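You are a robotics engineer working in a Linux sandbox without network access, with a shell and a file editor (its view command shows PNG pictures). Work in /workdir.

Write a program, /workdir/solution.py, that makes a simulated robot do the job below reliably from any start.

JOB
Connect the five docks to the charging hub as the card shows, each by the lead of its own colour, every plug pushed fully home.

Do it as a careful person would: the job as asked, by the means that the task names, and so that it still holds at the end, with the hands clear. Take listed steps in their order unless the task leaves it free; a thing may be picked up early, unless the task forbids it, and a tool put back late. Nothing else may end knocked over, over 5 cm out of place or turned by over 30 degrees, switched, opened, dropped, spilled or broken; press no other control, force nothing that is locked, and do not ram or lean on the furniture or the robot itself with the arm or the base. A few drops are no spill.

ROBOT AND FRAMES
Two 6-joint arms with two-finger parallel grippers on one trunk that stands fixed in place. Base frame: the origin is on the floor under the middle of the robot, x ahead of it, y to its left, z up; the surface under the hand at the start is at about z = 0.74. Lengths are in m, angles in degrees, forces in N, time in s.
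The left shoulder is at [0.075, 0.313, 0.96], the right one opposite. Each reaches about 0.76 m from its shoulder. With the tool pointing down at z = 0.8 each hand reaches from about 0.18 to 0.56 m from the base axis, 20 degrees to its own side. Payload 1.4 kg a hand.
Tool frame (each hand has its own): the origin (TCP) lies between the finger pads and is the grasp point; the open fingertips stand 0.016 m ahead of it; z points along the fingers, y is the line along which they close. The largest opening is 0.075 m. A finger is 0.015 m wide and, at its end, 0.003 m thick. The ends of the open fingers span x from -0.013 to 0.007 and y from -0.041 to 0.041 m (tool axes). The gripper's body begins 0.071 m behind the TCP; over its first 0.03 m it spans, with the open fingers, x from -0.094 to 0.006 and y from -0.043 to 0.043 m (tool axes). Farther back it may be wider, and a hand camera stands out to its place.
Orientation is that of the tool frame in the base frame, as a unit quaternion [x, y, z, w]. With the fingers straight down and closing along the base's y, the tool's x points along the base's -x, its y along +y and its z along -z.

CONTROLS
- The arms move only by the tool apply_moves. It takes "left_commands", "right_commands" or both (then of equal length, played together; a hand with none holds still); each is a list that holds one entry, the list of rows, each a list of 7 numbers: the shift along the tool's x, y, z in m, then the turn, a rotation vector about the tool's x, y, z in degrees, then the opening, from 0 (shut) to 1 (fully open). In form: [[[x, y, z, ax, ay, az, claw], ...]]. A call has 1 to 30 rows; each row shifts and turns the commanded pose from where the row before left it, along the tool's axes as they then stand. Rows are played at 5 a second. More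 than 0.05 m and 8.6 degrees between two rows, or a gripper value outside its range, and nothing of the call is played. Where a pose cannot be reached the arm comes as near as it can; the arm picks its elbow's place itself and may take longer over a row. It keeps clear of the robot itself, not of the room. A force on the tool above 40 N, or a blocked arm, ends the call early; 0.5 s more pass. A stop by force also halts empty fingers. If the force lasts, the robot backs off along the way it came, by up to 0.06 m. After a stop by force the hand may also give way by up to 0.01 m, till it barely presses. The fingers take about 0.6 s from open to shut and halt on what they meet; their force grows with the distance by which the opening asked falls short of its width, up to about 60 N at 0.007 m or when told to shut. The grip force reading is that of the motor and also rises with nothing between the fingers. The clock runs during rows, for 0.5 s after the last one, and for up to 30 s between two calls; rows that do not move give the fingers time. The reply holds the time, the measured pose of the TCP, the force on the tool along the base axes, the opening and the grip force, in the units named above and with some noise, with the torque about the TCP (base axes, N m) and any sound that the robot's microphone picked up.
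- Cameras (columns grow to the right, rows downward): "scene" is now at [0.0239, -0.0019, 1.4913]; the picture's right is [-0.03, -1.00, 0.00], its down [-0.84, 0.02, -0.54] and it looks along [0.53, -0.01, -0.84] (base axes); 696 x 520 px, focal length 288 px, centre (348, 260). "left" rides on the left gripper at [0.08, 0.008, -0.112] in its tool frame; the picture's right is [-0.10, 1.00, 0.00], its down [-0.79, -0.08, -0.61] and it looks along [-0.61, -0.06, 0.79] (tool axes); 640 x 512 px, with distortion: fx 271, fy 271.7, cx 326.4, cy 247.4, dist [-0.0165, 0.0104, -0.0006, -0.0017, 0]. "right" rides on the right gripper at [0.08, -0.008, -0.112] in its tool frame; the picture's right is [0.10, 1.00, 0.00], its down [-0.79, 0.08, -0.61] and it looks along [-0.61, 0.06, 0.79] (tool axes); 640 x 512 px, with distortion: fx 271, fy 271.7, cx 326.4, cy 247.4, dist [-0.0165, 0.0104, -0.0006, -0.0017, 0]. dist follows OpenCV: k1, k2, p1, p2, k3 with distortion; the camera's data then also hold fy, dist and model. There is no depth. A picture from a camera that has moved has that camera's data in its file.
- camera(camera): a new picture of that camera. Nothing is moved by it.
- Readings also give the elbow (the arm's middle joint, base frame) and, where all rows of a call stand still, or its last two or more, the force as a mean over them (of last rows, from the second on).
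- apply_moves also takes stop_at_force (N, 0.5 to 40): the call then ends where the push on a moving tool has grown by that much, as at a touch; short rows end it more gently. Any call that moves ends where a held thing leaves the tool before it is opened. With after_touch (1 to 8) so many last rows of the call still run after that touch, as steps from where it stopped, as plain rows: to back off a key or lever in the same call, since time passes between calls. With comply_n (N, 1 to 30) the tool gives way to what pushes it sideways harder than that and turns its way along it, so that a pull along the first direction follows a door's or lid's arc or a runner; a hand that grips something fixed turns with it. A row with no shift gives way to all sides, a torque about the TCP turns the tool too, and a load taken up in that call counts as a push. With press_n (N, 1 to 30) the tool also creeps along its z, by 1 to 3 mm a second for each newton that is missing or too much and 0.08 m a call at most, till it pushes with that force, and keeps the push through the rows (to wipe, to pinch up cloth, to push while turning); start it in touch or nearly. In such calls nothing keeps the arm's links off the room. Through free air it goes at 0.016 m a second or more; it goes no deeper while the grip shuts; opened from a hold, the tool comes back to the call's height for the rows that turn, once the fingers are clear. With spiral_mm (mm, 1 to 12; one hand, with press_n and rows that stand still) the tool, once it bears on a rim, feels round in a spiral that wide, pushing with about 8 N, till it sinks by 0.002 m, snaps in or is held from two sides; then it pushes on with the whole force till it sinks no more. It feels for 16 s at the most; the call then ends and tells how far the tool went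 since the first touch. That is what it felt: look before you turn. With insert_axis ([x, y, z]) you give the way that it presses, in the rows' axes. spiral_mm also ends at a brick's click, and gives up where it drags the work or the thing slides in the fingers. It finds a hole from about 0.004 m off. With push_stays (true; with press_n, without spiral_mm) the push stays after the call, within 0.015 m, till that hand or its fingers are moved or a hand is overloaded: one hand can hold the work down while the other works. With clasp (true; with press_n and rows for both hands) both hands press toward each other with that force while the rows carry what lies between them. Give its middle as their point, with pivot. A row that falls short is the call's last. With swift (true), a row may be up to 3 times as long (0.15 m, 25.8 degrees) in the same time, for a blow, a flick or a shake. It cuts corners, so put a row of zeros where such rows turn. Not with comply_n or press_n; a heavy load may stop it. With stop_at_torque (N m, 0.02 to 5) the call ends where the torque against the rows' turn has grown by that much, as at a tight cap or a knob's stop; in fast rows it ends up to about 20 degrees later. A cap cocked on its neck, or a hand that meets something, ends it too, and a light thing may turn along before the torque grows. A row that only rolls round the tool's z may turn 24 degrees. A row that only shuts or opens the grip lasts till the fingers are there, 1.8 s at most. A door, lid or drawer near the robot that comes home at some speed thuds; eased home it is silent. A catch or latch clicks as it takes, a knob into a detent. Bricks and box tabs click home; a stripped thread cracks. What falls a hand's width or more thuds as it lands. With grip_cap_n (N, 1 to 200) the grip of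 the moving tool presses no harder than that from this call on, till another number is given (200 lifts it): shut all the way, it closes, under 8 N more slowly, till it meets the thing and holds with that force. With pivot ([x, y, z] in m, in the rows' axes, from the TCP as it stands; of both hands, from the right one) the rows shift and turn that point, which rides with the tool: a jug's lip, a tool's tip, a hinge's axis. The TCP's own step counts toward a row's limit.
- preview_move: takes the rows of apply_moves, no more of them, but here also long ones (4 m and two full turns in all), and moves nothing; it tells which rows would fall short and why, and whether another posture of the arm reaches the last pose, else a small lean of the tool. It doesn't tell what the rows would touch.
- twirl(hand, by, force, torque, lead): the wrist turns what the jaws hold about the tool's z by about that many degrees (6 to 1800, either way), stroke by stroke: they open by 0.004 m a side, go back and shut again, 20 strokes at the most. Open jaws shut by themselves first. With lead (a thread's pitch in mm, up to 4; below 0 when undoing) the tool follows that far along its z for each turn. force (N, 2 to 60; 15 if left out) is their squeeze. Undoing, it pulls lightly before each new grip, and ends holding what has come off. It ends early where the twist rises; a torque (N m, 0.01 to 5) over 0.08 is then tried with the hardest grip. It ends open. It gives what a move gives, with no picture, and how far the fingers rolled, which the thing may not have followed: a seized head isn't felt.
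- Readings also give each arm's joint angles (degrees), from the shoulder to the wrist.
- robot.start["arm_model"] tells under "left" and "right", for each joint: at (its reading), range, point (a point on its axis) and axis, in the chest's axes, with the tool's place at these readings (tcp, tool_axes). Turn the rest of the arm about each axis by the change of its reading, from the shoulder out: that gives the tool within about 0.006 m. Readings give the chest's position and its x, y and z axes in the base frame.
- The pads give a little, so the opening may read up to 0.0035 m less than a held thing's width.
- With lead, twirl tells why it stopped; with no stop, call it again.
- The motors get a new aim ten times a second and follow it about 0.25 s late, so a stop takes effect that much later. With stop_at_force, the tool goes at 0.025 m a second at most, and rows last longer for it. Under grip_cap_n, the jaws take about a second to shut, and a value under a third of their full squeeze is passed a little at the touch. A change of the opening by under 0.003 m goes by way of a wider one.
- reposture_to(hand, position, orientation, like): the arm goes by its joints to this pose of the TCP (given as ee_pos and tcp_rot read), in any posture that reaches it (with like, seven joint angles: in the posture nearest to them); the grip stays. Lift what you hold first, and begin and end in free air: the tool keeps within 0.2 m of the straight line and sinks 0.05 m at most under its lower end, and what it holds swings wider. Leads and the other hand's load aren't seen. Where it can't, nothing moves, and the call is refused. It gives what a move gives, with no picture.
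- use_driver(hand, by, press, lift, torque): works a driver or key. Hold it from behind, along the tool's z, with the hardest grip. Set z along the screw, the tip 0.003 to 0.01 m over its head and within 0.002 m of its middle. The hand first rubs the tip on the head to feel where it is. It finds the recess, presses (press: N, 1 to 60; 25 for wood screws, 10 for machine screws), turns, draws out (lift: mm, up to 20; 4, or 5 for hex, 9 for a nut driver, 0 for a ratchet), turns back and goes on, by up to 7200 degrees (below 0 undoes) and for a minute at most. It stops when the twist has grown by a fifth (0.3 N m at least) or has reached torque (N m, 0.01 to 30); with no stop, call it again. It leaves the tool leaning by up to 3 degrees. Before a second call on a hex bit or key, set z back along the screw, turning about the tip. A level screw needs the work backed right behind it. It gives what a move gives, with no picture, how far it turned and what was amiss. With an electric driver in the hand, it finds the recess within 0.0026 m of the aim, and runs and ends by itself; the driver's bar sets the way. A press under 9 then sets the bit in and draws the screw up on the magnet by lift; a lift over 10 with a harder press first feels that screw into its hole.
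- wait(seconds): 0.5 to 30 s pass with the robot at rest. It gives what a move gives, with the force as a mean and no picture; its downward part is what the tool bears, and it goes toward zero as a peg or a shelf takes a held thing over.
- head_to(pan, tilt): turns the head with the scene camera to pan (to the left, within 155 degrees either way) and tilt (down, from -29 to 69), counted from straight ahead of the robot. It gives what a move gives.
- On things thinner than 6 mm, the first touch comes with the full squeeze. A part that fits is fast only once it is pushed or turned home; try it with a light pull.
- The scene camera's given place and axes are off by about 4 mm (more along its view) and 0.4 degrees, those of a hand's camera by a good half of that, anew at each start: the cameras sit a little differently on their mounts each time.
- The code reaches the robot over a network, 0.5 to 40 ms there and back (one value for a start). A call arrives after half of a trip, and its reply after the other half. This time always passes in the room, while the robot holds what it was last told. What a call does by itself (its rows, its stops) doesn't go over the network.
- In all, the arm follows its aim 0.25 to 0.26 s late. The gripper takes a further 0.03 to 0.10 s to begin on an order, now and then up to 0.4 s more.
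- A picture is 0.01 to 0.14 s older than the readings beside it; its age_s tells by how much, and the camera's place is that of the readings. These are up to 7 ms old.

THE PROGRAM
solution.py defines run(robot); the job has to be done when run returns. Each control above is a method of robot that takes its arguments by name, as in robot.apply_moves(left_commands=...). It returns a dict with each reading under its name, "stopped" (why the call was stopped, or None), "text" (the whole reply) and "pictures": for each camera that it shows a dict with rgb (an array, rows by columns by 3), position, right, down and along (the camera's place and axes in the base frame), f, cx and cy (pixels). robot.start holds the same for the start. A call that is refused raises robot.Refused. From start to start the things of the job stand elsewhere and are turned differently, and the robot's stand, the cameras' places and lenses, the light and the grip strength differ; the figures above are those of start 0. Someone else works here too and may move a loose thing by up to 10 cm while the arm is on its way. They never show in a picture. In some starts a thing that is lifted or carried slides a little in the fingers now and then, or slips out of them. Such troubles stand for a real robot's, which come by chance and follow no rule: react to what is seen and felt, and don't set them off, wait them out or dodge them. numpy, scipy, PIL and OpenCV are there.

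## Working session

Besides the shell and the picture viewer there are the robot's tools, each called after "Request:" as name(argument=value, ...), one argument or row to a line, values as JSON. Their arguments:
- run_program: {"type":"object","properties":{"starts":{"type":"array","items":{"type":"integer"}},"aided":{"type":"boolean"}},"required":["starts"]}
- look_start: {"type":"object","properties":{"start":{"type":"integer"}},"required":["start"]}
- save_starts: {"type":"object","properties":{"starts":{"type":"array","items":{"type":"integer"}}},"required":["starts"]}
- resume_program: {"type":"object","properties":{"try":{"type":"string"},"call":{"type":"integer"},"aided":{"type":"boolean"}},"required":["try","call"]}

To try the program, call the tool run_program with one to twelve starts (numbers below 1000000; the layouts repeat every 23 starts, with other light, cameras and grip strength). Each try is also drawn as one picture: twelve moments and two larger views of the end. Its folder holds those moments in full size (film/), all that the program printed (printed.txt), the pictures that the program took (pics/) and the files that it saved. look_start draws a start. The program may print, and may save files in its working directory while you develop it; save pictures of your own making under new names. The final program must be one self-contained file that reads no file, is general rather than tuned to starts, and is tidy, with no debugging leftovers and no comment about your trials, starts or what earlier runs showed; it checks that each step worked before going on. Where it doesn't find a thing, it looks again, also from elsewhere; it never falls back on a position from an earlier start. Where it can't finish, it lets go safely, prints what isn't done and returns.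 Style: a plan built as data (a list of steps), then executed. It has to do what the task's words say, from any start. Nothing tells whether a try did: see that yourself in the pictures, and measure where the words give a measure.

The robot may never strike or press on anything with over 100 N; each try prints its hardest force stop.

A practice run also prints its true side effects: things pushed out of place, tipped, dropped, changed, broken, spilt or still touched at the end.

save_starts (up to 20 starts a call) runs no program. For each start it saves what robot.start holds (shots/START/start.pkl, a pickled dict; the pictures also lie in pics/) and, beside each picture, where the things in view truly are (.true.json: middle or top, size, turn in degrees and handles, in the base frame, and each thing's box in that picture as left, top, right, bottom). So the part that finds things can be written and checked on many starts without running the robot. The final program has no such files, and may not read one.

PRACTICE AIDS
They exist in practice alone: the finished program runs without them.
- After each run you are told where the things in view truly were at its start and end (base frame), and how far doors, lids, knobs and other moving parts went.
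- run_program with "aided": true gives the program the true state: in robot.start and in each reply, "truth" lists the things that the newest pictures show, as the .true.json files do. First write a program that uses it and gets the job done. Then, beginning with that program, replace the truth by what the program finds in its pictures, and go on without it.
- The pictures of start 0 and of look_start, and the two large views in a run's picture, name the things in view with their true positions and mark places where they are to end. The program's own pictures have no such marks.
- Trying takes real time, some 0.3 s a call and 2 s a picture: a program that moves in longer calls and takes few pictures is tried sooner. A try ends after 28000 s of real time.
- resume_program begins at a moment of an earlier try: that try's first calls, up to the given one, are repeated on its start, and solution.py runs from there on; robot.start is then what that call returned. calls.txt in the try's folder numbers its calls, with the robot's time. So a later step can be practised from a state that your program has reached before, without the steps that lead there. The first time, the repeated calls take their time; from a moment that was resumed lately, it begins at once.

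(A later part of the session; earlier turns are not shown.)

```bash
cd /workdir; cat src/b_view.py src/b_wcard.py
```

```text
# ---------------------------------------------------------------- pictures

def sample(image, uv):
    """The image's values at pixel places of any shape; zero outside it."""
    flat = np.asarray(uv, np.float32).reshape(-1, 2)
    padded = np.vstack([flat, np.zeros((256 - len(flat) % 256, 2), np.float32)]).reshape(-1, 256, 2)
    values = cv2.remap(image, padded, None, cv2.INTER_LINEAR).reshape((-1,) + image.shape[2:])
    return values[:len(flat)].reshape(np.shape(uv)[:-1] + image.shape[2:])


def disc(radius):
    return cv2.getStructuringElement(cv2.MORPH_ELLIPSE, (2 * int(radius) + 1,) * 2)


def draw_strokes(strokes, width, half, pitch):
    """Strokes (mm) as an image of 2 * half mm a side with pixels of pitch mm."""
    fine = 4
    count = [int(round(h / pitch)) for h in half]
    image = np.zeros(((2 * count[1] + 1) * fine, (2 * count[0] + 1) * fine), np.uint8)
    for stroke in strokes:
        line = (np.array(stroke) * [1, -1] / pitch + count) * fine + (fine - 1) / 2
        cv2.polylines(image, [np.round(line * 16).astype(np.int32)], False, 255,
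                      int(round(width / pitch * fine)), cv2.LINE_AA, 4)
    return cv2.resize(image.astype(np.float32), None, fx=1 / fine, fy=1 / fine, interpolation=cv2.INTER_AREA)


def best_match(patch, template):
    """Score and sub-pixel offset (from the patch's middle) of the template's best place."""
    scores = cv2.matchTemplate(patch, template, cv2.TM_CCOEFF_NORMED)
    j, i = np.unravel_index(scores.argmax(), scores.shape)
    if not (0 < j < scores.shape[0] - 1 and 0 < i < scores.shape[1] - 1):
        return 0.0, np.zeros(2)
    peaks = [0.5 * (a - c) / (a - 2 * b + c - 1e-9) for a, b, c in (scores[j, i - 1:i + 2], scores[j - 1:j + 2, i])]
    return scores[j, i], np.array([i, j]) + peaks - (np.array(scores.shape[::-1]) - 1) / 2


class View:
    """One picture, white-balanced, with its camera."""

    def __init__(self, picture):
        axes = np.array([picture["right"], picture["down"], picture["along"]]).T
        self.camera = Pose(picture["position"], Rotation.from_matrix(axes).as_matrix())
        self.lens = np.array([[picture["f"], 0, picture["cx"]], [0, picture.get("fy", picture["f"]), picture["cy"]],
                              [0, 0, 1.0]])
        self.dist = np.array(picture.get("dist", np.zeros(5)), float)
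        image = picture["rgb"].astype(np.float32)
        pixels = image[::4, ::4].reshape(-1, 3)
        high, low = pixels.max(1), pixels.min(1)
        grey = pixels[(high > 80) & (high < 245) & (high - low < 0.22 * high)]
        if len(grey) > 200:
            image /= np.median(grey / grey.mean(1, keepdims=True), axis=0)
        self.image = image
        self.hsv = cv2.cvtColor(image / 255, cv2.COLOR_RGB2HSV)
        self.size = np.array(image.shape[1::-1])
        self.blocked = np.zeros(image.shape[:2], np.uint8)
        self.maps = {}

    def colour(self, name):
        """How surely each pixel has this colour, from 0 to 1."""
        if name not in self.maps:
            hue, width, saturation = COLOURS[name]
            off = np.abs((self.hsv[..., 0] - hue + 180) % 360 - 180)
            self.maps[name] = (np.clip((1.25 * width - off) / (0.5 * width), 0, 1)
                               * np.clip((self.hsv[..., 1] / saturation - 0.3) / 0.5, 0, 1)
                               * np.clip((self.hsv[..., 2] - 0.06) / 0.08, 0, 1))
        return self.maps[name]

    def project(self, points, camera=None):
        c = (camera or self.camera).local(points)
        depth = np.maximum(c[..., 2], 1e-4)
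        x, y = np.clip(c[..., 0] / depth, -20, 20), np.clip(c[..., 1] / depth, -20, 20)
        r2 = np.minimum(x * x + y * y, 4)
        k1, k2, p1, p2, k3 = self.dist
        gain = 1 + r2 * (k1 + r2 * (k2 + r2 * k3))
        u = x * gain + 2 * p1 * x * y + p2 * (r2 + 2 * x * x)
        v = y * gain + p1 * (r2 + 2 * y * y) + 2 * p2 * x * y
        return np.stack([self.lens[0, 0] * u + self.lens[0, 2], self.lens[1, 1] * v + self.lens[1, 2]], -1)

    def rays(self, uv, camera=None):
        uv = np.asarray(uv, float)
        xy = cv2.undistortPoints(uv.reshape(-1, 1, 2), self.lens, self.dist).reshape(-1, 2)
        return (np.c_[xy, np.ones(len(xy))] @ (camera or self.camera).R.T).reshape(uv.shape[:-1] + (3,))

    def on_level(self, uv, z):
        rays = self.rays(uv)
        return self.camera.p + rays * ((z - self.camera.p[2]) / np.minimum(rays[..., 2], -1e-3))[..., None]

    def shows(self, uv, margin=5):
        return (uv > margin).all(-1) & (uv < self.size - 1 - margin).all(-1) & (sample(self.blocked, uv) == 0)

    def pixel_size(self, point):
        return np.linalg.norm(point - self.camera.p) / self.lens[0, 0]

    def edge_normals(self, points, normals, tangents, camera=None):
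        """Pixel places of outline points and the outward direction there."""
        uv = self.project(points, camera)
        along = unit(self.project(points + 1e-4 * tangents, camera) - uv)
        out = self.project(points + 1e-4 * normals, camera) - uv
        return uv, unit(out - along * (out * along).sum(-1, keepdims=True))

    def find_edges(self, inside, uv, normals, reach):
        """Where, within reach along the normals, the map 'inside' ends, and how clearly."""
        t = np.arange(-reach - 4, reach + 4.01, 0.5)
        across = np.array([-1, 0, 1])[:, None] * (normals[:, ::-1] * [1, -1])[:, None, None]
        spots = uv[:, None, None] + t[:, None, None] * normals[:, None, None] + across
        member, colour = sample(inside, spots).mean(2), sample(self.image, spots).mean(2)
        k = np.arange(8, len(t) - 8)
        inner, outer = k[:, None] - np.arange(2, 7), k[:, None] + np.arange(2, 7)
        step = member[:, inner].mean(2) - member[:, outer].mean(2) + 0.25 * (member[:, k - 1] - member[:, k + 1])
        best = np.argmax(step - 0.25 * (t[k] / reach) ** 2, 1)
        row = np.arange(len(uv))
        col = row[:, None]
        contrast = colour[col, inner[best]].mean(1) - colour[col, outer[best]].mean(1)
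        profile = np.einsum("nmc,nc->nm", colour, contrast)
        slope = np.zeros_like(profile)
        slope[:, 1:-1] = profile[:, :-2] - profile[:, 2:]
        window = k[best][:, None] + np.arange(-3, 4)
        peak = window[row, np.argmax(slope[col, window], 1)]
        weight = np.maximum(slope[col, peak[:, None] + np.arange(-2, 3)] - 0.4 * slope[row, peak][:, None], 0)
        offset = t[peak] + 0.5 * (weight @ np.arange(-2, 3)) / (weight.sum(1) + 1e-9)
        return uv + offset[:, None] * normals, step[row, best]


def gripper_parts(gap):
    """Corners of the gripper's body and of its two fingers, in the tool's frame."""
    body = [(x, y, z) for x in (-0.094, 0.007) for y in (-0.043, 0.043) for z in (-0.064, -0.10)]
    finger = np.array([(0.007, 0, 0.016), (0.007, 0.003, 0.016), (-0.013, 0, 0.016), (-0.013, 0.003, 0.016),
                       (0.007, 0.009, -0.008), (0.007, 0.025, -0.06), (-0.06, 0.025, -0.06), (0.007, 0.002, -0.07),
                       (-0.06, 0.002, -0.07)]) + [0, gap / 2, 0]
    return [np.array(body), finger, finger * [1, -1, 1]]


def gripper_mask(view, mount, gap, margin):
    mask = np.zeros(view.image.shape[:2], np.uint8)
    for part in gripper_parts(gap):
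        cv2.fillConvexPoly(mask, cv2.convexHull(np.round(view.project(part, mount)).astype(np.int32)), 1)
    return cv2.dilate(mask, disc(margin))


# ---------------------------------------------------------------- the charging station

def station_boxes():
    boxes = {name: (np.array([0, y - DOCK_SIZE[1] / 2, 0]), DOCK_SIZE * [1, 0.5, 1] + [0, y, 0])
             for name, y in DOCK_Y.items()}
    boxes["hub"] = (HUB_SIZE * [0, -0.5, 0], HUB_SIZE * [1, 0.5, 1])
    return boxes


MARK_PITCH = 0.3
MARKS = ([(np.array([0, y, DIGIT_Z]), draw_strokes(DIGITS[n], 2.2, (6.5, 8), MARK_PITCH)) for n, y in PORT_Y.items()]
         + [(np.array([0, y, SOCKET_Z]), draw_strokes(RIMS["wide"], 0.8, (8.4, 5), MARK_PITCH))
            for y in PORT_Y.values()]
         + [(np.array([0, y, SOCKET_Z]), draw_strokes(RIMS[DOCK_SOCKET[name]], 0.8, (6.6, 5.4), MARK_PITCH))
            for name, y in DOCK_Y.items()])


def station_edges(view, camera, reach):
    """Outline points of the docks with the pixel places found for them; the camera is in the station's frame."""
    boxes, found = station_boxes(), [np.zeros((0, 7))]
    for name in DOCK_Y:
        middle = sum(boxes[name]) / 2
        spacing = max(0.004, 2.5 * np.linalg.norm(camera.p - middle) / view.lens[0, 0])
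        points, normals, tangents = box_outline(DOCK_SIZE, DOCK_ROUNDING, camera.p - middle, spacing)
        keep = (points[:, 0] < 0.005) | (points[:, 2] < 0.015)
        points = points + middle
        uv, out = view.edge_normals(points, normals, tangents, camera)
        keep &= view.shows(uv)
        for other, (low, high) in boxes.items():
            if other != name:
                keep &= ~behind_box(camera.p, points, low - 0.001, high + 0.001)
        if keep.any():
            seen, clear = view.find_edges(view.colour(name), uv[keep], out[keep], reach)
            found.append(np.c_[points[keep], seen, out[keep]][clear > 0.5])
    return np.vstack(found)


def station_marks(view, camera, reach):
    """The same for the digits and sockets: two rows for each, one along u and one along v."""
    pale, found = view.image.min(2), [np.zeros((0, 7))]
    for place, template in MARKS:
        uv = view.project(place, camera)
        sight = place - camera.p
        pixel = np.linalg.norm(sight) / view.lens[0, 0] * 1000 / MARK_PITCH
        if not ((uv > 8).all() and (uv < view.size - 9).all()) or unit(sight)[0] < 0.35 or pixel > 5:
            continue
        half = np.array(template.shape) // 2 + int(min(reach * pixel, 30)) + 2
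        down, right = np.mgrid[-half[0]:half[0] + 1, -half[1]:half[1] + 1] * MARK_PITCH / 1000
        patch = sample(pale, view.project(place - np.stack([0 * down, right, down], -1), camera))
        score, offset = best_match(patch, cv2.GaussianBlur(template, (0, 0), 0.7 * pixel))
        if score > 0.66:
            seen = view.project(place - np.r_[0, offset] * MARK_PITCH / 1000, camera)
            found.append(np.array([np.r_[place, seen, 2, 0], np.r_[place, seen, 0, 2]]))
    return np.vstack(found)


def fit_station(view, camera_of, x, prior, reaches):
    """Refine x so that camera_of(x), the camera in the station's frame, explains the picture.

    Returns x, what the picture tells of it, and the number of features that agree."""
    info, agree = np.zeros((len(x), len(x))), 0
    for reach in reaches:
        camera = camera_of(x)
        found = np.vstack([station_edges(view, camera, reach), station_marks(view, camera, reach)])
        if len(found) < 12:
            return x, 0 * info, 0

        def residuals(y):
            return ((view.project(found[:, :3], camera_of(y)) - found[:, 3:5]) * found[:, 5:]).sum(1)

        x, info = robust_fit(residuals, x, prior, max(0.4, reach / 5))
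        agree = int((np.abs(residuals(x)) < 0.8).sum())
    return x, info, agree


def dock_overlap(view, cameras, shifts):
    """For each camera (in the station's frame) and pixel shift: how well the docks cover their colours."""
    side = np.linspace(-0.028, 0.028, 5)
    inner = [(0, y, z) for y in side for z in (0.005, 0.017, 0.04)] + [(0.02, y, 0.045) for y in side]
    outer = [(-0.006, y, 0) for y in side] + [(0, y, z) for y in (-0.037, 0.037) for z in (0.005, 0.018, 0.03)]
    weights = np.r_[np.ones(len(inner)), -np.ones(len(outer))]
    scores = np.zeros((len(cameras), len(shifts)))
    for name, y in DOCK_Y.items():
        evidence = cv2.GaussianBlur((view.colour(name) - 0.3) * (view.blocked == 0), (0, 0), 1.2)
        points = np.array(inner + outer) + [0, y, 0]
        for score, camera in zip(scores, cameras):
            score += sample(evidence, view.project(points, camera) + shifts[:, None]) @ weights
    return scores


def find_station(view):
    """The station's pose from a picture of the whole table, or None."""
    x, y = np.meshgrid(np.arange(0.3, 0.7, 0.008), np.arange(-0.35, 0.25, 0.008))
    places = np.stack([x.ravel(), y.ravel(), np.full(x.size, TABLE_Z)], -1)
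    probes = np.array([(0, -0.022, 0.012), (0, 0.022, 0.012), (0.004, -0.025, 0.045), (0.004, 0.025, 0.045),
                       (0.045, -0.026, 0.045), (0.045, 0.026, 0.045), (-0.014, -0.02, 0), (-0.014, 0.02, 0)])
    weights = np.array([1, 1, 1, 1, 1, 1, -1, -1])
    evidence = {name: cv2.GaussianBlur(view.colour(name), (0, 0), 1.0) for name in DOCK_Y}
    best, station = 0.0, None
    for yaw in np.radians(np.arange(-24, 25, 3)):
        turn = Pose(R=rot(yaw * UP))
        scores = sum(sample(evidence[name], view.project(places[:, None] + turn(probes + [0, y, 0]))) @ weights
                     for name, y in DOCK_Y.items())
        if scores.max() > best:
            best, station = scores.max(), Pose(places[scores.argmax()], turn.R)
    if best < 16:
        return None

    def placed(x):
        return station.moved(np.r_[x[:2], 0, 0, 0, x[2]])

    x, _, agree = fit_station(view, lambda x: placed(x).inv() * view.camera, np.zeros(3),
                              np.diag(1 / np.array([0.03, 0.03, 0.1]) ** 2), (4, 3, 2))
    return placed(x) if agree > 30 else None


def fit_fingertips(view, mount):
    """The camera's pose on the gripper, from the outline of the open fingertips; None if they aren't clear."""
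    rim = ([(0.0407 + 0.18 * (0.015 - z), z, 1, 0.18) for z in np.arange(-0.008, 0.0141, 0.002)]
           + [(0.0371 - 0.3 * (0.014 - z), z, -1, 0.3) for z in np.arange(0.007, 0.0141, 0.001)]
           + [(y, 0.016, 0, 1) for y in (0.0392, 0.0395, 0.0398)])
    rim = np.vstack([np.array(rim) * [side, 1, side, 1] for side in (-1, 1)])
    points = np.c_[np.full(len(rim), 0.007), rim[:, :2]]
    normals = np.c_[np.zeros(len(rim)), rim[:, 2:]]
    tangents = np.cross(normals, [1, 0, 0])
    bright = view.hsv[..., 2]
    ground = np.median(sample(bright, view.project([(0.007, y, 0.03) for y in np.arange(-0.05, 0.05, 0.005)], mount)))
    dark = np.clip((0.8 - bright / ground) / 0.3, 0, 1).astype(np.float32)
    shifts = np.stack(np.meshgrid(*[np.arange(-0.009, 0.0091, 0.001)] * 2, np.arange(-0.009, 0.0091, 0.003)), -1)
    shifts = shifts.reshape(-1, 1, 3) @ mount.R.T
    cover = (sample(dark, view.project(points - 0.001 * normals - shifts, mount))
             - sample(dark, view.project(points + 0.001 * normals - shifts, mount))).sum(1)
    x, miss = shifts[cover.argmax(), 0], np.ones(1)
    for reach in (3, 2, 2):
        uv, out = view.edge_normals(points, normals, tangents, mount.shifted(x))
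        seen, clear = view.find_edges(dark, uv, out, reach)
        keep = clear > 0.4

        def residuals(y):
            return ((view.project(points, mount.shifted(y)) - seen) * out).sum(1)[keep]

        x, _ = robust_fit(residuals, x, np.eye(3) / 0.005 ** 2, 0.5)
        miss = np.abs(residuals(x))
    return mount.shifted(x) if (miss < 0.8).sum() > 0.7 * len(points) else None



# ---------------------------------------------------------------- the card

class Card:
    """The card on its stand: five rows, each a coloured label joined by a line to a dark port label."""

    ROWS = 0.2213 - 0.0489 * np.arange(5)
    OUTLINE = vectors(0, *combinations(np.linspace(-0.212, 0.212, 5), np.linspace(0, 0.3, 4)))
    FIGURES = [draw_strokes([np.array(stroke) * [1.32, 1.44] for stroke in strokes], 3, (10, 13), 1.0)
               for strokes in DIGITS.values()]

    def __init__(self, view):
        rough = self.search(view, np.array([0.28, 0.03, 0]), 0.012, (15, 20, 6), 250)[0]
        self.place, self.match = self.settle(view, rough)
        self.colours = np.zeros((len(self.ROWS), len(COLOURS)))
        self.digits = np.zeros((len(self.ROWS), len(DIGITS)))

    @staticmethod
    def pose_at(place):
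        return Pose(place * [1, 1, 0], about(2, place[..., 2]) @ about(1, np.radians(30)))

    def search(self, view, around, step, counts, probes):
        """The place (x, y, yaw) on a grid at which the labels match best, and how well."""
        across, height = (np.arange(probes) * 0.618034 % 1 - 0.5) * 0.408, np.linspace(0.003, 0.246, probes)
        inside = np.minimum(np.minimum(0.0194 - np.abs(height[:, None] - self.ROWS).min(1), 0.193 - np.abs(across)),
                            np.abs(across + 0.0327) - 0.0447)
        paper = np.clip(-inside / step * 2, -1, 1)
        places = around + np.stack(combinations(*[np.arange(-n, n + 1) for n in counts]), -1) * step * [1, 1, 6]
        uv = view.project(self.pose_at(places)(vectors(0, across, height)[:, None]))
        pale = cv2.GaussianBlur(view.image.min(2), (0, 0), 0.3 + 0.3 * step / view.pixel_size(around * [1, 1, 0]))
        values, shown = sample(pale, uv), view.shows(uv)
        values = (values - (values * shown).sum(0) / (shown.sum(0) + 1e-9)) * shown
        scores = unit(paper - paper.mean()) @ values / (np.linalg.norm(values, axis=0) + 1)
        return places[scores.argmax()], scores.max()

    def settle(self, view, place):
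        for step in (0.005, 0.002, 0.001):
            place, match = self.search(view, place, step, (3, 3, 3), 2000)
        return place, match

    def read(self, view):
        """Add what this picture shows of each row's colour and digit."""
        pose = self.pose_at(self.settle(view, self.place)[0])
        down, right = np.mgrid[-17:18, -14:15] / 1000
        figures = [cv2.GaussianBlur(figure, (0, 0), 550 * view.pixel_size(pose.p)) for figure in self.FIGURES]
        for row, height in enumerate(self.ROWS):
            uv = view.project(pose(vectors(0, *combinations(np.linspace(0.02, 0.18, 17), height + np.r_[-0.014, 0.014]))))
            self.colours[row] += [(sample(view.colour(name), uv) * view.shows(uv)).mean() for name in COLOURS]
            uv = view.project(pose(vectors(0, -0.1757 - right, height - down)))
            scores = np.array([best_match(sample(view.image.min(2), uv), figure)[0] for figure in figures])
            if view.shows(uv).all() and scores.max() > 0.82:
                self.digits[row] += np.maximum(scores - scores.max() + 0.2, 0)

    def ports(self):
        """The port of each colour; None while the reading is in doubt."""
        choices = []
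        for table in (self.colours, self.digits):
            orders = np.array(list(permutations(range(len(table)))))
            scores = table[np.arange(len(table)), orders].sum(1)
            if np.diff(np.sort(scores))[-1] < 0.08:
                return None
            choices.append(orders[scores.argmax()])
        return {list(COLOURS)[colour]: list(DIGITS)[digit] for colour, digit in zip(*choices)}
```

```bash
cd /workdir; cat src/b_xleads.py
```

```text
# ---------------------------------------------------------------- plugs and cables

SLEEVE = np.array([(-0.014, 0, 0), (-0.029, 0, 0)])


class Plug:
    """A plug's body; its x leads to the tongue, its y across the wide side."""

    def __init__(self, colour, kind, pose, fit=0.0):
        self.colour, self.kind, self.pose, self.fit = colour, kind, pose, fit

    @property
    def size(self):
        return PLUG_SIZE[self.kind]

    @property
    def tongue(self):
        return TONGUE["wide" if self.kind == "hub" else DOCK_SOCKET[self.colour]]

    @property
    def on_side(self):
        return abs(self.pose.R[2, 1]) > 0.7

    @property
    def width(self):
        return self.size[2 if self.on_side else 1]

    def placed(self, pose, fit=0.0):
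        return Plug(self.colour, self.kind, pose, fit)

    def corners(self, sleeve=0.0):
        return self.pose(box_points(-self.size / 2 - [sleeve, 0, 0], self.size / 2, 2))

    def refined(self, view, spread, reaches, ignore=None):
        """The plug fitted to its outline in the picture; spread is the doubt of its pose, as a twist.

        Parts of the outline that touch the mask 'ignore' are left out."""
        x, inside = np.zeros(6), view.colour(self.colour)
        prior = np.linalg.inv(spread) if np.ndim(spread) == 2 else np.diag(1 / np.array(spread) ** 2)
        for reach in reaches:
            now = self.pose.moved(x)
            points, normals, tangents = box_outline(self.size, PLUG_ROUNDING, now.local(view.camera.p),
                                                    max(0.001, 1.5 * view.pixel_size(now.p)))
            uv, out = view.edge_normals(now(points), normals @ now.R.T, tangents @ now.R.T)
            keep = (uv > 4).all(1) & (uv < view.size - 5).all(1)
            keep &= ~near_segment(uv + out, view.project(now(SLEEVE)), 0.0042 / view.pixel_size(now.p))
            if ignore is not None:
                keep &= sample(ignore, uv + 2 * out) == 0
            if keep.sum() < 10:
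                return self.placed(now)
            points, out = points[keep], out[keep]
            seen, clear = view.find_edges(inside, uv[keep], out, reach)

            def residuals(y):
                return ((view.project(self.pose.moved(y)(points)) - seen) * out).sum(1) * (clear > 0.4)

            x, _ = robust_fit(residuals, x, prior, max(0.4, reach / 5))
        fit = (np.exp(-(residuals(x) / 0.8) ** 2) * (clear > 0.4)).mean() - 0.004 * x @ prior @ x
        return self.placed(self.pose.moved(x), fit)


def near_segment(points, segment, radius):
    start, way = segment[0], segment[1] - segment[0]
    share = np.clip((points - start) @ way / (way @ way + 1e-9), 0, 1)
    return np.linalg.norm(points - start - share[..., None] * way, axis=-1) < radius


def lying_shapes(view, colour, uv):
    """For each kind of plug, flat and on its side: the pose that best covers the blob at this pixel."""
    spot, yaws = view.on_level(uv, 0.006), np.radians(np.arange(0, 360, 6))
    sight = unit(spot - view.camera.p)
    level = unit(np.cross(sight, UP))
    plane = np.array([level, np.cross(sight, level)])
    wide, narrow = (np.moveaxis(np.mgrid[-n:n + 1, -n:n + 1], 0, -1).astype(np.float32) / 1000 for n in (42, 32))
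    pixels = view.project(spot + wide @ plane)
    patch = ((2 * sample(view.colour(colour), pixels) - 1) * view.shows(pixels, 1)).astype(np.float32)
    found = []
    for kind, size in PLUG_SIZE.items():
        for roll in (0, np.pi / 2):
            best = (-1, None, None)
            for axes in about(2, yaws) @ about(0, roll):
                edges = (plane @ axes * (size / 2 - 0.0003)).T
                normals = unit(edges[:, ::-1] * [1, -1])
                outside = (np.abs(narrow @ normals.T) - np.abs(normals @ edges.T).sum(1)).max(-1)
                sleeve = SLEEVE @ axes.T @ plane.T
                template = np.clip(-outside / 0.001, -1, 1) * (outside < 0.003) * np.where(outside > -0.003, 1, 0.5)
                template[(outside > 0) & near_segment(narrow, sleeve, 0.0042)] = 0
                template[(outside > 0) & near_segment(narrow, sleeve, 0.0018)] = 1
                scores = cv2.matchTemplate(patch, (template / np.abs(template).sum()).astype(np.float32), cv2.TM_CCORR)
                if scores.max() > best[0]:
                    best = (scores.max(), axes, np.array(np.unravel_index(scores.argmax(), scores.shape)) - 10)
            cover, axes, shift = best
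            middle = view.on_level(view.project(spot + shift / 1000 @ plane), np.abs(axes[2]) @ size / 2)
            found.append(Plug(colour, kind, Pose(middle, axes), cover))
    return found


def find_plugs(view, colour, usable):
    """The plugs of this colour that lie on the table; usable masks the pixels that show the table."""
    mask = ((view.colour(colour) > 0.5) & usable).astype(np.uint8)
    thickness = cv2.GaussianBlur(cv2.distanceTransform(mask, cv2.DIST_L2, 5), (0, 0), 0.8)
    rows, columns = np.nonzero((thickness > 1.5) & (thickness == cv2.dilate(thickness, disc(3))))
    if not len(rows):
        return []
    uv = np.c_[columns, rows].astype(float)
    spots = view.on_level(uv, 0.006)
    radii = thickness[rows, columns] * view.camera.local(spots)[:, 2] / view.lens[0, 0]
    plugs, tried = [], []
    for i in np.argsort(-radii):
        if radii[i] < 0.0042 or len(tried) == 5 or any(np.linalg.norm(spots[i] - spot) < 0.012 for spot in tried):
            continue
        tried.append(spots[i])
        shapes = lying_shapes(view, colour, uv[i])
        fits = []
        for shape in shapes:
            if shape.fit > max(0.5, max(other.fit for other in shapes) - 0.15):
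                plug = shape.refined(view, lying_spread(view, shape.pose), (4, 2, 2))
                plug.fit = (plug.fit + shape.fit) / 2 - 0.06 * plug.on_side
                fits.append(plug)
        if fits:
            plugs.append(max(fits, key=lambda plug: plug.fit))
    kept = []
    for plug in sorted(plugs, key=lambda plug: -plug.fit):
        if plug.fit > 0.52 and all(np.linalg.norm(plug.pose.p - other.pose.p) > 0.012 for other in kept):
            kept.append(plug)
    return kept[:2]


def lying_spread(view, pose):
    """How a plug on the table, or on a cable there, may differ from its first guess."""
    ray = (view.camera.p - pose.p) / (view.camera.p - pose.p)[2]
    ahead, across = pose.R[:, 0], np.cross(UP, pose.R[:, 0])
    modes = np.array([np.r_[ahead, 0, 0, 0] * 0.003, np.r_[across, 0, 0, 0] * 0.003, np.r_[ray, 0, 0, 0] * 0.0012,
                      np.r_[0, 0, 0, ahead] * 0.05, np.r_[0, 0, 0, across] * 0.05, np.r_[0, 0, 0, UP] * 0.1])
    return modes.T @ modes


def cover_mask(view, points, margin):
    """The pixels that the hull of these points covers, as far as it is in front of the camera."""
    mask = np.zeros(view.image.shape[:2], np.uint8)
    seen = view.camera.local(points)
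    points = points[seen[:, 2] > 0.25 * np.linalg.norm(seen, axis=1)]
    if len(points) > 2:
        cv2.fillConvexPoly(mask, cv2.convexHull(np.round(view.project(points)).astype(np.int32)), 1)
        mask = cv2.dilate(mask, disc(margin))
    return mask


def box_points(low, high, count=4):
    return vectors(*combinations(*[np.linspace(a, b, count) for a, b in zip(low, high)]))


def dock_mask(view, colour, margin=0.0015):
    """The pixels of a dock with its collar and the knob at its back."""
    low, high = station_boxes()[colour]
    top = [(0.079 + 0.033 * np.cos(a), DOCK_Y[colour] + 0.033 * np.sin(a), z)
           for a in np.linspace(0, 2 * np.pi, 12) for z in (0.04, 0.062)]
    return cover_mask(view, box_points(low - margin, high + margin), 1) | cover_mask(view, np.array(top), 2)


class Table:
    """What the pictures last showed of the leads: a map of each colour, and the loose and the seated plugs."""

    PITCH = 0.002

    def __init__(self, card):
        self.card = card
        self.cells = vectors(*np.meshgrid(*[np.arange(a, b, self.PITCH) for a, b in zip(*TABLE)], indexing="ij"), 0.002)
        self.cables = {colour: np.zeros(self.cells.shape[:2], np.float32) for colour in COLOURS}
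        self.plugs = {colour: [] for colour in COLOURS}
        self.last_seen = {colour: np.array([-0.1, y, 0]) for colour, y in DOCK_Y.items()}
        self.seated = {}

    def hidden(self, view):
        """The pixels in which something stands before the table."""
        mask = view.blocked | cover_mask(view, self.card.pose_at(self.card.place)(Card.OUTLINE), 4)
        mask |= cover_mask(view, box_points(*station_boxes()["hub"]), 0)
        for colour, y in DOCK_Y.items():
            mask |= dock_mask(view, colour)
            mask |= cover_mask(view, box_points((0.053, y - 0.026, 0.04), (0.105, y + 0.026, 0.22)), 0)
        for plug in self.seated.values():
            mask |= cover_mask(view, plug.corners(0.012), 3)
        return mask

    def take_in(self, view, colours):
        """Renew the maps where the picture shows the table, and look for the plugs of the given colours."""
        hidden = self.hidden(view)

        def in_sight(points, margin):
            uv = view.project(points)
            near = np.linalg.norm(points - view.camera.p, axis=-1) < min(0.6, 3.3 * view.camera.p[2])
            return uv, near & view.shows(uv, margin) & (sample(hidden, uv) == 0)

        spots = view.on_level(np.stack(np.meshgrid(*[np.arange(1.5, n, 4) for n in view.size]), -1), 0.006)
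        on_table = ((spots[..., :2] > TABLE[0] - 0.012) & (spots[..., :2] < TABLE[1] + 0.012)).all(-1)
        on_table = cv2.resize((on_table & in_sight(spots, 0)[1]).astype(np.uint8), tuple(view.size))
        uv, visible = in_sight(self.cells, 1)
        for colour, cable in self.cables.items():
            shown = view.colour(colour)
            if colour in colours:
                new = find_plugs(view, colour, on_table > hidden)
                for plug in new:
                    shown = shown * (cover_mask(view, plug.corners(), 2) == 0)
                old = [plug for plug in self.plugs[colour] if not in_sight(plug.corners(), 6)[1].all()
                       and all(np.linalg.norm(plug.pose.p - other.pose.p) > 0.025 for other in new)]
                self.plugs[colour] = self.pair_up(colour, new + old)
            cable[visible] = sample(shown, uv[visible])

    def pair_up(self, colour, plugs):
        """A lead has one plug of each kind; the first ones in the list count."""
        loose = [kind for kind in PLUG_SIZE if (colour, kind) not in self.seated]
        plugs = plugs[:len(loose)]
        for plug in plugs:
            kind = plug.kind if plug.kind in loose else loose[0]
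            plug.kind = loose.pop(loose.index(kind))
        return plugs

    def plug(self, colour, kind):
        return next((plug for plug in self.plugs[colour] if plug.kind == kind), None)

    def forget(self, colour):
        self.plugs[colour] = []
        self.cables[colour] *= 0

    def clutter(self, but=None, without=None):
        """A map of what lies on the table but for one plug or one lead; plugs count threefold."""
        total = sum(cable for colour, cable in self.cables.items() if colour != without)
        for colour, plugs in self.plugs.items():
            for plug in plugs:
                if plug is not but and colour != without:
                    cv2.fillConvexPoly(total, cv2.convexHull(np.round(self.cell(plug.corners())).astype(np.int32)), 3)
        return total

    def cell(self, points):
        return ((points[..., :2] - TABLE[0]) / self.PITCH)[..., ::-1]

    def cable_points(self, colour):
        """Points along the middle of a cable, and its direction at each."""
        smooth = cv2.GaussianBlur(self.cables[colour], (0, 0), 1.3)
        dx, dy = np.gradient(smooth)
        (xx, xy), yy = np.gradient(dx), np.gradient(dy)[1]
        i, j = np.nonzero(smooth > 0.25)
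        heading = 0.5 * np.arctan2(2 * xy[i, j], (xx - yy)[i, j])
        points, across = self.cells[i, j], about(2, heading)[..., 1]
        beside = np.maximum(*[sample(smooth, self.cell(points + side * across)) for side in (-0.002, 0.002)])
        ridge = smooth[i, j] - beside
        kept = []
        for k in np.argsort(-ridge)[:np.count_nonzero(ridge > 0)]:
            if not kept or np.linalg.norm(points[kept] - points[k], axis=1).min() > 0.005:
                kept.append(k)
        return points[kept], heading[kept]
```

```bash
cd /workdir; cat src/c_arm.py
```

```text
# ---------------------------------------------------------------- arms

# Friction leaves each joint this far (rad) behind its aim; it gives this way (N m / rad) to a load.
PLAY = np.radians([0.33, 1.15, 0.85, 0.85, 0.62, 0.55])
STIFFNESS = np.array([80.0, 80.0, 80.0, 10.0, 10.0, 10.0])
POSE_SCATTER = np.r_[[0.0009] * 3, [0.0045] * 3]
NEUTRAL = np.radians([0, 35, 90, 35, 90, 0])

# Spheres (x, y, z, radius) in the tool's frame that cover the gripper's body, its motor and the camera.
HAND_SPHERES = np.array([(x, y, z, 0.012) for x in (-0.084, -0.044, -0.004) for y in (-0.033, 0, 0.033)
                         for z in (-0.078, -0.098)]
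                        + [(-0.044, 0, -0.125, 0.04), (-0.044, 0, -0.166, 0.042), (0.04, 0, -0.13, 0.016),
                           (0.085, 0, -0.118, 0.028)])
# Points along the outer edges of a finger when the gripper is shut.
FINGER_POINTS = np.array([(x, y, z) for z, y, front in ((0.016, 0.003, -0.013), (0.004, 0.006, -0.02), (-0.008, 0.009, -0.028),
                                                        (-0.025, 0.014, -0.038), (-0.06, 0.025, -0.06))
                          for x in (0.007, front)])


def obstacles(table):
    """What the arms keep clear of, as boxes (low, high) with a padding."""
    found = [(low, high, 0) for low, high in station_boxes().values()]
    found += [((0.079, y, 0), (0.079, y, 0.24), 0.027) for y in DOCK_Y.values()]
    found += [((-1, WALL_Y, -1), (1, 1, 0.22), 0), ((-1, WALL_Y + 0.04, -1), (1, 1, 1), 0)]
    card = table.card.pose_at(table.card.place)(Card.OUTLINE)
    found += [(card.min(0), card.max(0) + [0.05, 0, 0], 0.005)]
    found += [(plug.pose.p - [0.022, 0, 0], plug.pose.p, 0.009) for plug in table.seated.values()]
    return [np.array(part, float) for part in zip(*found)]


def distance_to(points, low, high, padding):
    """From each point to the nearest of the boxes."""
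    outside = np.maximum(low - points[..., None, :], points[..., None, :] - high)
    return (np.linalg.norm(np.maximum(outside, 0), axis=-1) + np.minimum(outside.max(-1), 0) - padding).min(-1)


class Setback(Exception):
    """A step that did not work."""


class Calibration:
    """Running estimate of how the true hands differ from their readings.

    Unknowns: the shift and turn of the robot's base, and for each arm six joint offsets and four sags."""

    def __init__(self, station):
        self.station = station
        spread = np.radians([0.7, 1.5, 1.5, 1.7, 1.7, 1.7, 0.06, 0.06, 0.3, 0.3])
        self.cov = np.diag(np.r_[0.007, 0.007, 0.001, 0.006, spread, spread] ** 2)
        self.mean = np.r_[np.zeros(4), np.tile(np.radians([0, 0, 0, 0, 0, 0, 0.1, 0.06, 0.25, 0.2]), 2)]

    @property
    def base(self):
        """The robot's base in the station's frame."""
        return Pose(self.mean[:3], about(2, self.mean[3])) * self.station.inv()

    def update(self, basis, twist, info):
        """Take in a twist from the expected pose to the seen one; info is the inverse of its covariance."""
        noise = np.linalg.inv(info + 1e-3 * np.eye(6)) + np.diag(POSE_SCATTER ** 2)
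        gain = self.cov @ basis.T @ np.linalg.inv(basis @ self.cov @ basis.T + noise)
        self.mean = self.mean + gain @ twist
        self.cov = self.cov - gain @ basis @ self.cov
        self.cov = (self.cov + self.cov.T) / 2


class Arm:
    """One arm. Poses are true ones in the station's frame; q are true joint angles."""

    def __init__(self, rig, side):
        start = rig.robot.start
        self.rig, self.side = rig, side
        self.sign = 1 if side == "left" else -1
        self.share = slice(4, 14) if side == "left" else slice(14, 24)
        self.chain = Chain(start["arm_model"][side], Pose(start["chest position"], np.array(start["chest axes"]).T))
        self.aim = self.read()
        self.opening = 0.075
        self.mount = self.aim.inv() * View(start["pictures"][side]).camera
        self.slack = np.radians([0.0, -0.1, -0.15, 0.1, 0.0, 0.0])
        self.last_fix = (Pose(), np.zeros(6))
        self.held = None

    # Readings and what they mean

    def reading(self, name):
        return self.rig.state[f"{self.side}_{name}"]

    def read(self):
        return Pose(self.reading("ee_pos"), Rotation.from_quat(self.reading("tcp_rot")).as_matrix())

    @property
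    def gap(self):
        return self.reading("finger_gap")

    @property
    def motors(self):
        return self.chain.inverse(self.read(), np.radians(self.reading("joint angles"))[JOINTS], 3)[0]

    @property
    def q(self):
        motors = self.motors
        return motors + self.bend(motors)

    def weight_torques(self, q):
        tool, jac, joints = self.chain.forward(q)
        j = np.moveaxis(joints, -2, 0)
        loads = [(2, (j[1] + j[2]) / 2, 9), (3, (j[2] + j[3]) / 2, 9), (4, j[4], 4), (5, j[5], 3.5),
                 (6, tool([-0.04, 0, -0.09]), 7)]
        axes = np.swapaxes(jac[..., 3:, :], -1, -2)
        return sum((np.cross(place[..., None, :] - joints, -weight * UP) * axes).sum(-1) * (np.arange(6) < count)
                   for count, place, weight in loads)

    def bend(self, q):
        """By how much the true joint angles exceed the motors' ones."""
        own = self.rig.calibration.mean[self.share]
        return own[:6] + self.weight_torques(q) * np.r_[0, own[6:], 0]

    def remainder(self, tool):
        """What the last picture showed beyond the calibration; it holds near where it was taken."""
        pose, twist = self.last_fix
        apart = pose.twist_to(tool) * Chain.SCALE
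        return twist * np.exp(-(apart ** 2).sum(-1, keepdims=True) / 0.08 ** 2)

    def pose(self, q=None):
        tool = self.rig.calibration.base * self.chain.forward(self.q if q is None else q)[0]
        return tool.moved(self.remainder(tool))

    def solve(self, goal, q=NEUTRAL):
        """Joint angles that put the tool at the goal, and how far they miss it."""
        return self.chain.inverse(self.rig.calibration.base.inv() * goal.moved(-self.remainder(goal)), q)

    def clearance(self, q, gap):
        """How far the fingers, and how far the rest of the arm, keep from the station and the room."""
        base, room = self.rig.calibration.base, obstacles(self.rig.table)
        tool, _, joints = self.chain.forward(np.atleast_2d(q))
        tool, j = base * tool, base(np.moveaxis(joints, -2, 0))
        links = np.array([j[2] + share * (j[3] - j[2]) for share in (0.2, 0.4, 0.6, 0.8, 1)] + [j[4]])
        centres = np.vstack([tool(HAND_SPHERES[:, None, :3]), links])
        radii = np.r_[HAND_SPHERES[:, 3], np.full(len(links), 0.045)][:, None]
        body = (np.minimum(distance_to(centres, *room), centres[..., 2]) - radii).min(0)
        finger = FINGER_POINTS[:, None] + vectors(0, np.atleast_1d(gap) / 2, 0)
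        points = [tool(finger), tool(finger * [1, -1, 1])]
        if self.held:
            points.append(tool(self.held.pose([(0.024, 0, 0), (-0.025, 0, 0)])[:, None]))
        return distance_to(np.vstack(points), *room).min(0), body

    def ease(self, goals, gap, room=0.002):
        """How easily the hand takes each of these poses, from 0 (not at all) to 1."""
        q, miss = self.solve(goals, np.tile(NEUTRAL, (len(goals.p), 1)))
        fingers, body = self.clearance(q, gap)
        parts = [self.chain.margin(q) / 0.3 - 0.1, (fingers - room) / 0.008, (body - 0.008) / 0.02]
        return np.clip(np.min(parts, 0), 0, 1) * (miss < 0.001)

    # Moving

    def send(self, motors, opening=None):
        """Command these motor angles one after the other. False if the robot cut the move short."""
        self.opening = self.opening if opening is None else float(np.clip(opening, 0, 0.075))
        aims, last = [], self.aim
        for q in motors:
            aim = self.chain.forward(q)[0]
            twist = last.twist_to(aim)
            count = int(np.ceil(max(np.linalg.norm(twist[:3]) / 0.045, np.linalg.norm(twist[3:]) / 0.145, 1e-6)))
            aims += [last.moved(twist * (i + 1) / count) for i in range(count)]
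            last = aim
        for first in range(0, len(aims), 30):
            rows = []
            for aim in aims[first:first + 30]:
                step = self.aim.inv() * aim
                rows.append([float(v) for v in (*step.p, *np.degrees(rotvec(step.R)), self.opening / 0.075)])
                self.aim = aim
            reply = self.rig.call("apply_moves", **{f"{self.side}_commands": [rows]})
            if reply["stopped"] or "out of reach" in reply["text"]:
                self.reset_aim()
                return False
        return True

    def reset_aim(self):
        """Make the commanded pose the present one, so that it is known again."""
        self.aim = self.read()
        try:
            self.rig.call("reposture_to", hand=self.side, position=self.reading("ee_pos"),
                          orientation=self.reading("tcp_rot"), like=self.reading("joint angles"))
        except self.rig.robot.Refused:
            pass

    def follow(self, path, opening=None, load=0.0, rest=1):
        """Move along joint angles, leading each joint by its play and by the joint torques in load."""
        path = np.vstack([self.q, path])
        ways, way = [], np.zeros(6)
        for step in np.diff(path, axis=0):
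            way = np.clip(way + step / 0.003, -1, 1)
            ways.append(way)
        motors = path[1:] - self.bend(path[1:])
        aims = motors + self.slack + PLAY * np.array(ways) + load / STIFFNESS
        if not self.send(list(aims) + [aims[-1]] * rest, opening):
            return False
        if rest and not np.any(load):
            short = motors[-1] - self.motors
            telling = (np.abs(path[-1] - path[max(0, len(path) - 4)]) > 0.015) & (np.abs(short) < 0.012)
            self.slack = np.clip(self.slack + 0.4 * short * telling, -0.012, 0.012)
        return True

    def line(self, q, goal, step):
        """Joint angles along a straight line from q to the goal, slowing down at its end."""
        start, (end, miss) = self.pose(q), self.solve(goal, q)
        if miss > 0.002:
            end, miss = self.solve(goal)
        if miss > 0.002:
            raise Setback(f"the {self.side} arm does not reach {goal.p.round(2)}")
        length = np.linalg.norm(goal.p - start.p)
        count = int(np.ceil(max(length / step, np.abs(end - q).max() / 0.13, 1e-6)))
        shares = np.r_[np.arange(1, count), count - 0.3, count][:, None] / count
        seeds = q + shares * (end - q)
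        return self.solve(Pose(start.p + shares * (goal.p - start.p), self.pose(seeds).R), seeds)[0]

    def lines(self, goals, step):
        path = [self.q]
        for goal in goals:
            path += list(self.line(path[-1], goal, step))
        return np.array(path[1:])

    def go(self, *goals, opening=None, step=0.02):
        """Move in straight lines through the goals."""
        return self.follow(self.lines(goals, step), opening)

    def travel(self, goal, opening=None, step=0.04, lift=0.0, before=()):
        """Move to the goal by a way that keeps clear, after the poses in before; long ways run above lift."""
        start = before[-1] if before else self.pose()
        height = max(start.p[2], goal.p[2], lift * (np.linalg.norm((goal.p - start.p)[:2]) > 0.04))
        best, failure = (-np.inf, None), None
        for limit in (1, -0.1, -0.135):
            vias = [Pose([min(limit, end.p[0]), end.p[1], height], end.R) for end in (start, goal)]
            if limit == 1 and min(start.p[2], goal.p[2]) >= lift:
                vias = []
            vias = [via for via, end in zip(vias, (start, goal)) if np.linalg.norm(via.p - end.p) > 0.008]
            try:
                path = self.lines([*before, *vias, goal], step)
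            except Setback as setback:
                failure = setback
                continue
            fingers, body = self.clearance(path, max(self.opening, opening or 0))
            room = np.minimum(fingers + 0.008, body)
            room = (room - min(room[0], room[-1], 0.025)).min()
            best = max(best, (room, path), key=lambda option: option[0])
            if room > -0.004:
                break
        if best[1] is None:
            raise failure
        LOG("travel", self.side, goal.p.round(3), len(best[1]), "room %.0f" % (best[0] * 1000)) if best[0] < -0.004 else None
        return self.follow(best[1], opening)

    def grip(self, opening, rows=3):
        """Set the fingers' opening with the arm at ease."""
        return self.send([self.motors + self.slack] * rows, opening)

    def park(self):
        """Take the hand up and to its own side, with the fingers open."""
        goal = Pose([0.24, self.sign * 0.42, 1.0], hand_axes(0, 0))
        if self.rig.table:
            return self.travel(self.rig.calibration.base * goal, 0.075)
        start, end = self.motors, self.chain.inverse(goal, NEUTRAL)[0]
        count = int(np.abs(end - start).max() / 0.12) + 2
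        return self.send([*np.linspace(start, end, count)[1:], end], 0.075)

    # Looking

    def look(self):
        """A picture whose camera pose is refined on the station where that is in view."""
        view = View(self.rig.call("camera", camera=self.side)["pictures"][self.side])
        view.blocked = gripper_mask(view, self.mount, self.gap, 4)
        view.fixed = self.refine(view)
        view.tool = self.pose()
        view.camera = view.tool * self.mount
        return view

    def refine(self, view):
        calibration, q = self.rig.calibration, self.q
        tool, jac, _ = self.chain.forward(q)
        tool, jac = calibration.base * tool, np.kron(np.eye(2), calibration.base.R) @ jac
        basis = np.zeros((6, len(calibration.mean)))
        basis[:3, :3], basis[:, 3] = np.eye(3), np.r_[np.cross(UP, tool.p), UP]
        basis[:, self.share] = np.c_[jac, (jac * self.weight_torques(q))[:, 1:5]]
        cov = basis @ calibration.cov @ basis.T + np.diag((1.5 * POSE_SCATTER) ** 2)
        prior = np.linalg.inv(cov)

        def camera_of(x):
            return tool.moved(x) * self.mount

        x, reaches = np.zeros(6), (8, 5, 3, 2)
        if np.sqrt(np.diag(cov)[:3].max()) > 0.005:
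            turns = [np.radians([0, 0, 0, a, b, c]) for a in range(-6, 7, 2) for b in (-4, 0, 4) for c in (-4, 0, 4)]
            shifts = np.stack(combinations(np.arange(-36, 37, 2), np.arange(-40, 41, 2)), -1)
            scores = dock_overlap(view, [camera_of(turn) for turn in turns], shifts)
            turn, shift = np.unravel_index(scores.argmax(), scores.shape)
            camera = camera_of(turns[turn])
            x = turns[turn].copy()
            x[:3] = camera.R[:, :2] @ shifts[shift] * camera.p[0] / camera.R[0, 2] / view.lens[0, 0]
            reaches = (12, 8, 5, 3, 2)
        x, info, agree = fit_station(view, camera_of, x, prior, reaches)
        LOG("fix", self.side, agree, (x[:3] * 1000).round(1), np.degrees(x[3:]).round(2), "chi %.1f" % (x @ prior @ x))
        if agree < 40 or x @ prior @ x > 40:
            return False
        calibration.update(basis, x + np.linalg.solve(info + 1e-3 * np.eye(6), prior @ x), info)
        now = calibration.base * self.chain.forward(self.q)[0]
        self.last_fix = (now, now.twist_to(tool.moved(x)))
        return True


class Rig:
    """The robot with its latest readings."""

    def __init__(self, robot):
        self.robot, self.state, self.heard = robot, robot.start, ""
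        self.calibration = self.table = self.active = None
        self.arms = {side: Arm(self, side) for side in ("left", "right")}

    def call(self, name, **arguments):
        reply = getattr(self.robot, name)(**arguments)
        if "left_ee_pos" in reply:
            self.state = reply
        self.heard += "".join(line + " " for line in reply["text"].splitlines() if line.startswith("heard"))
        return reply
```

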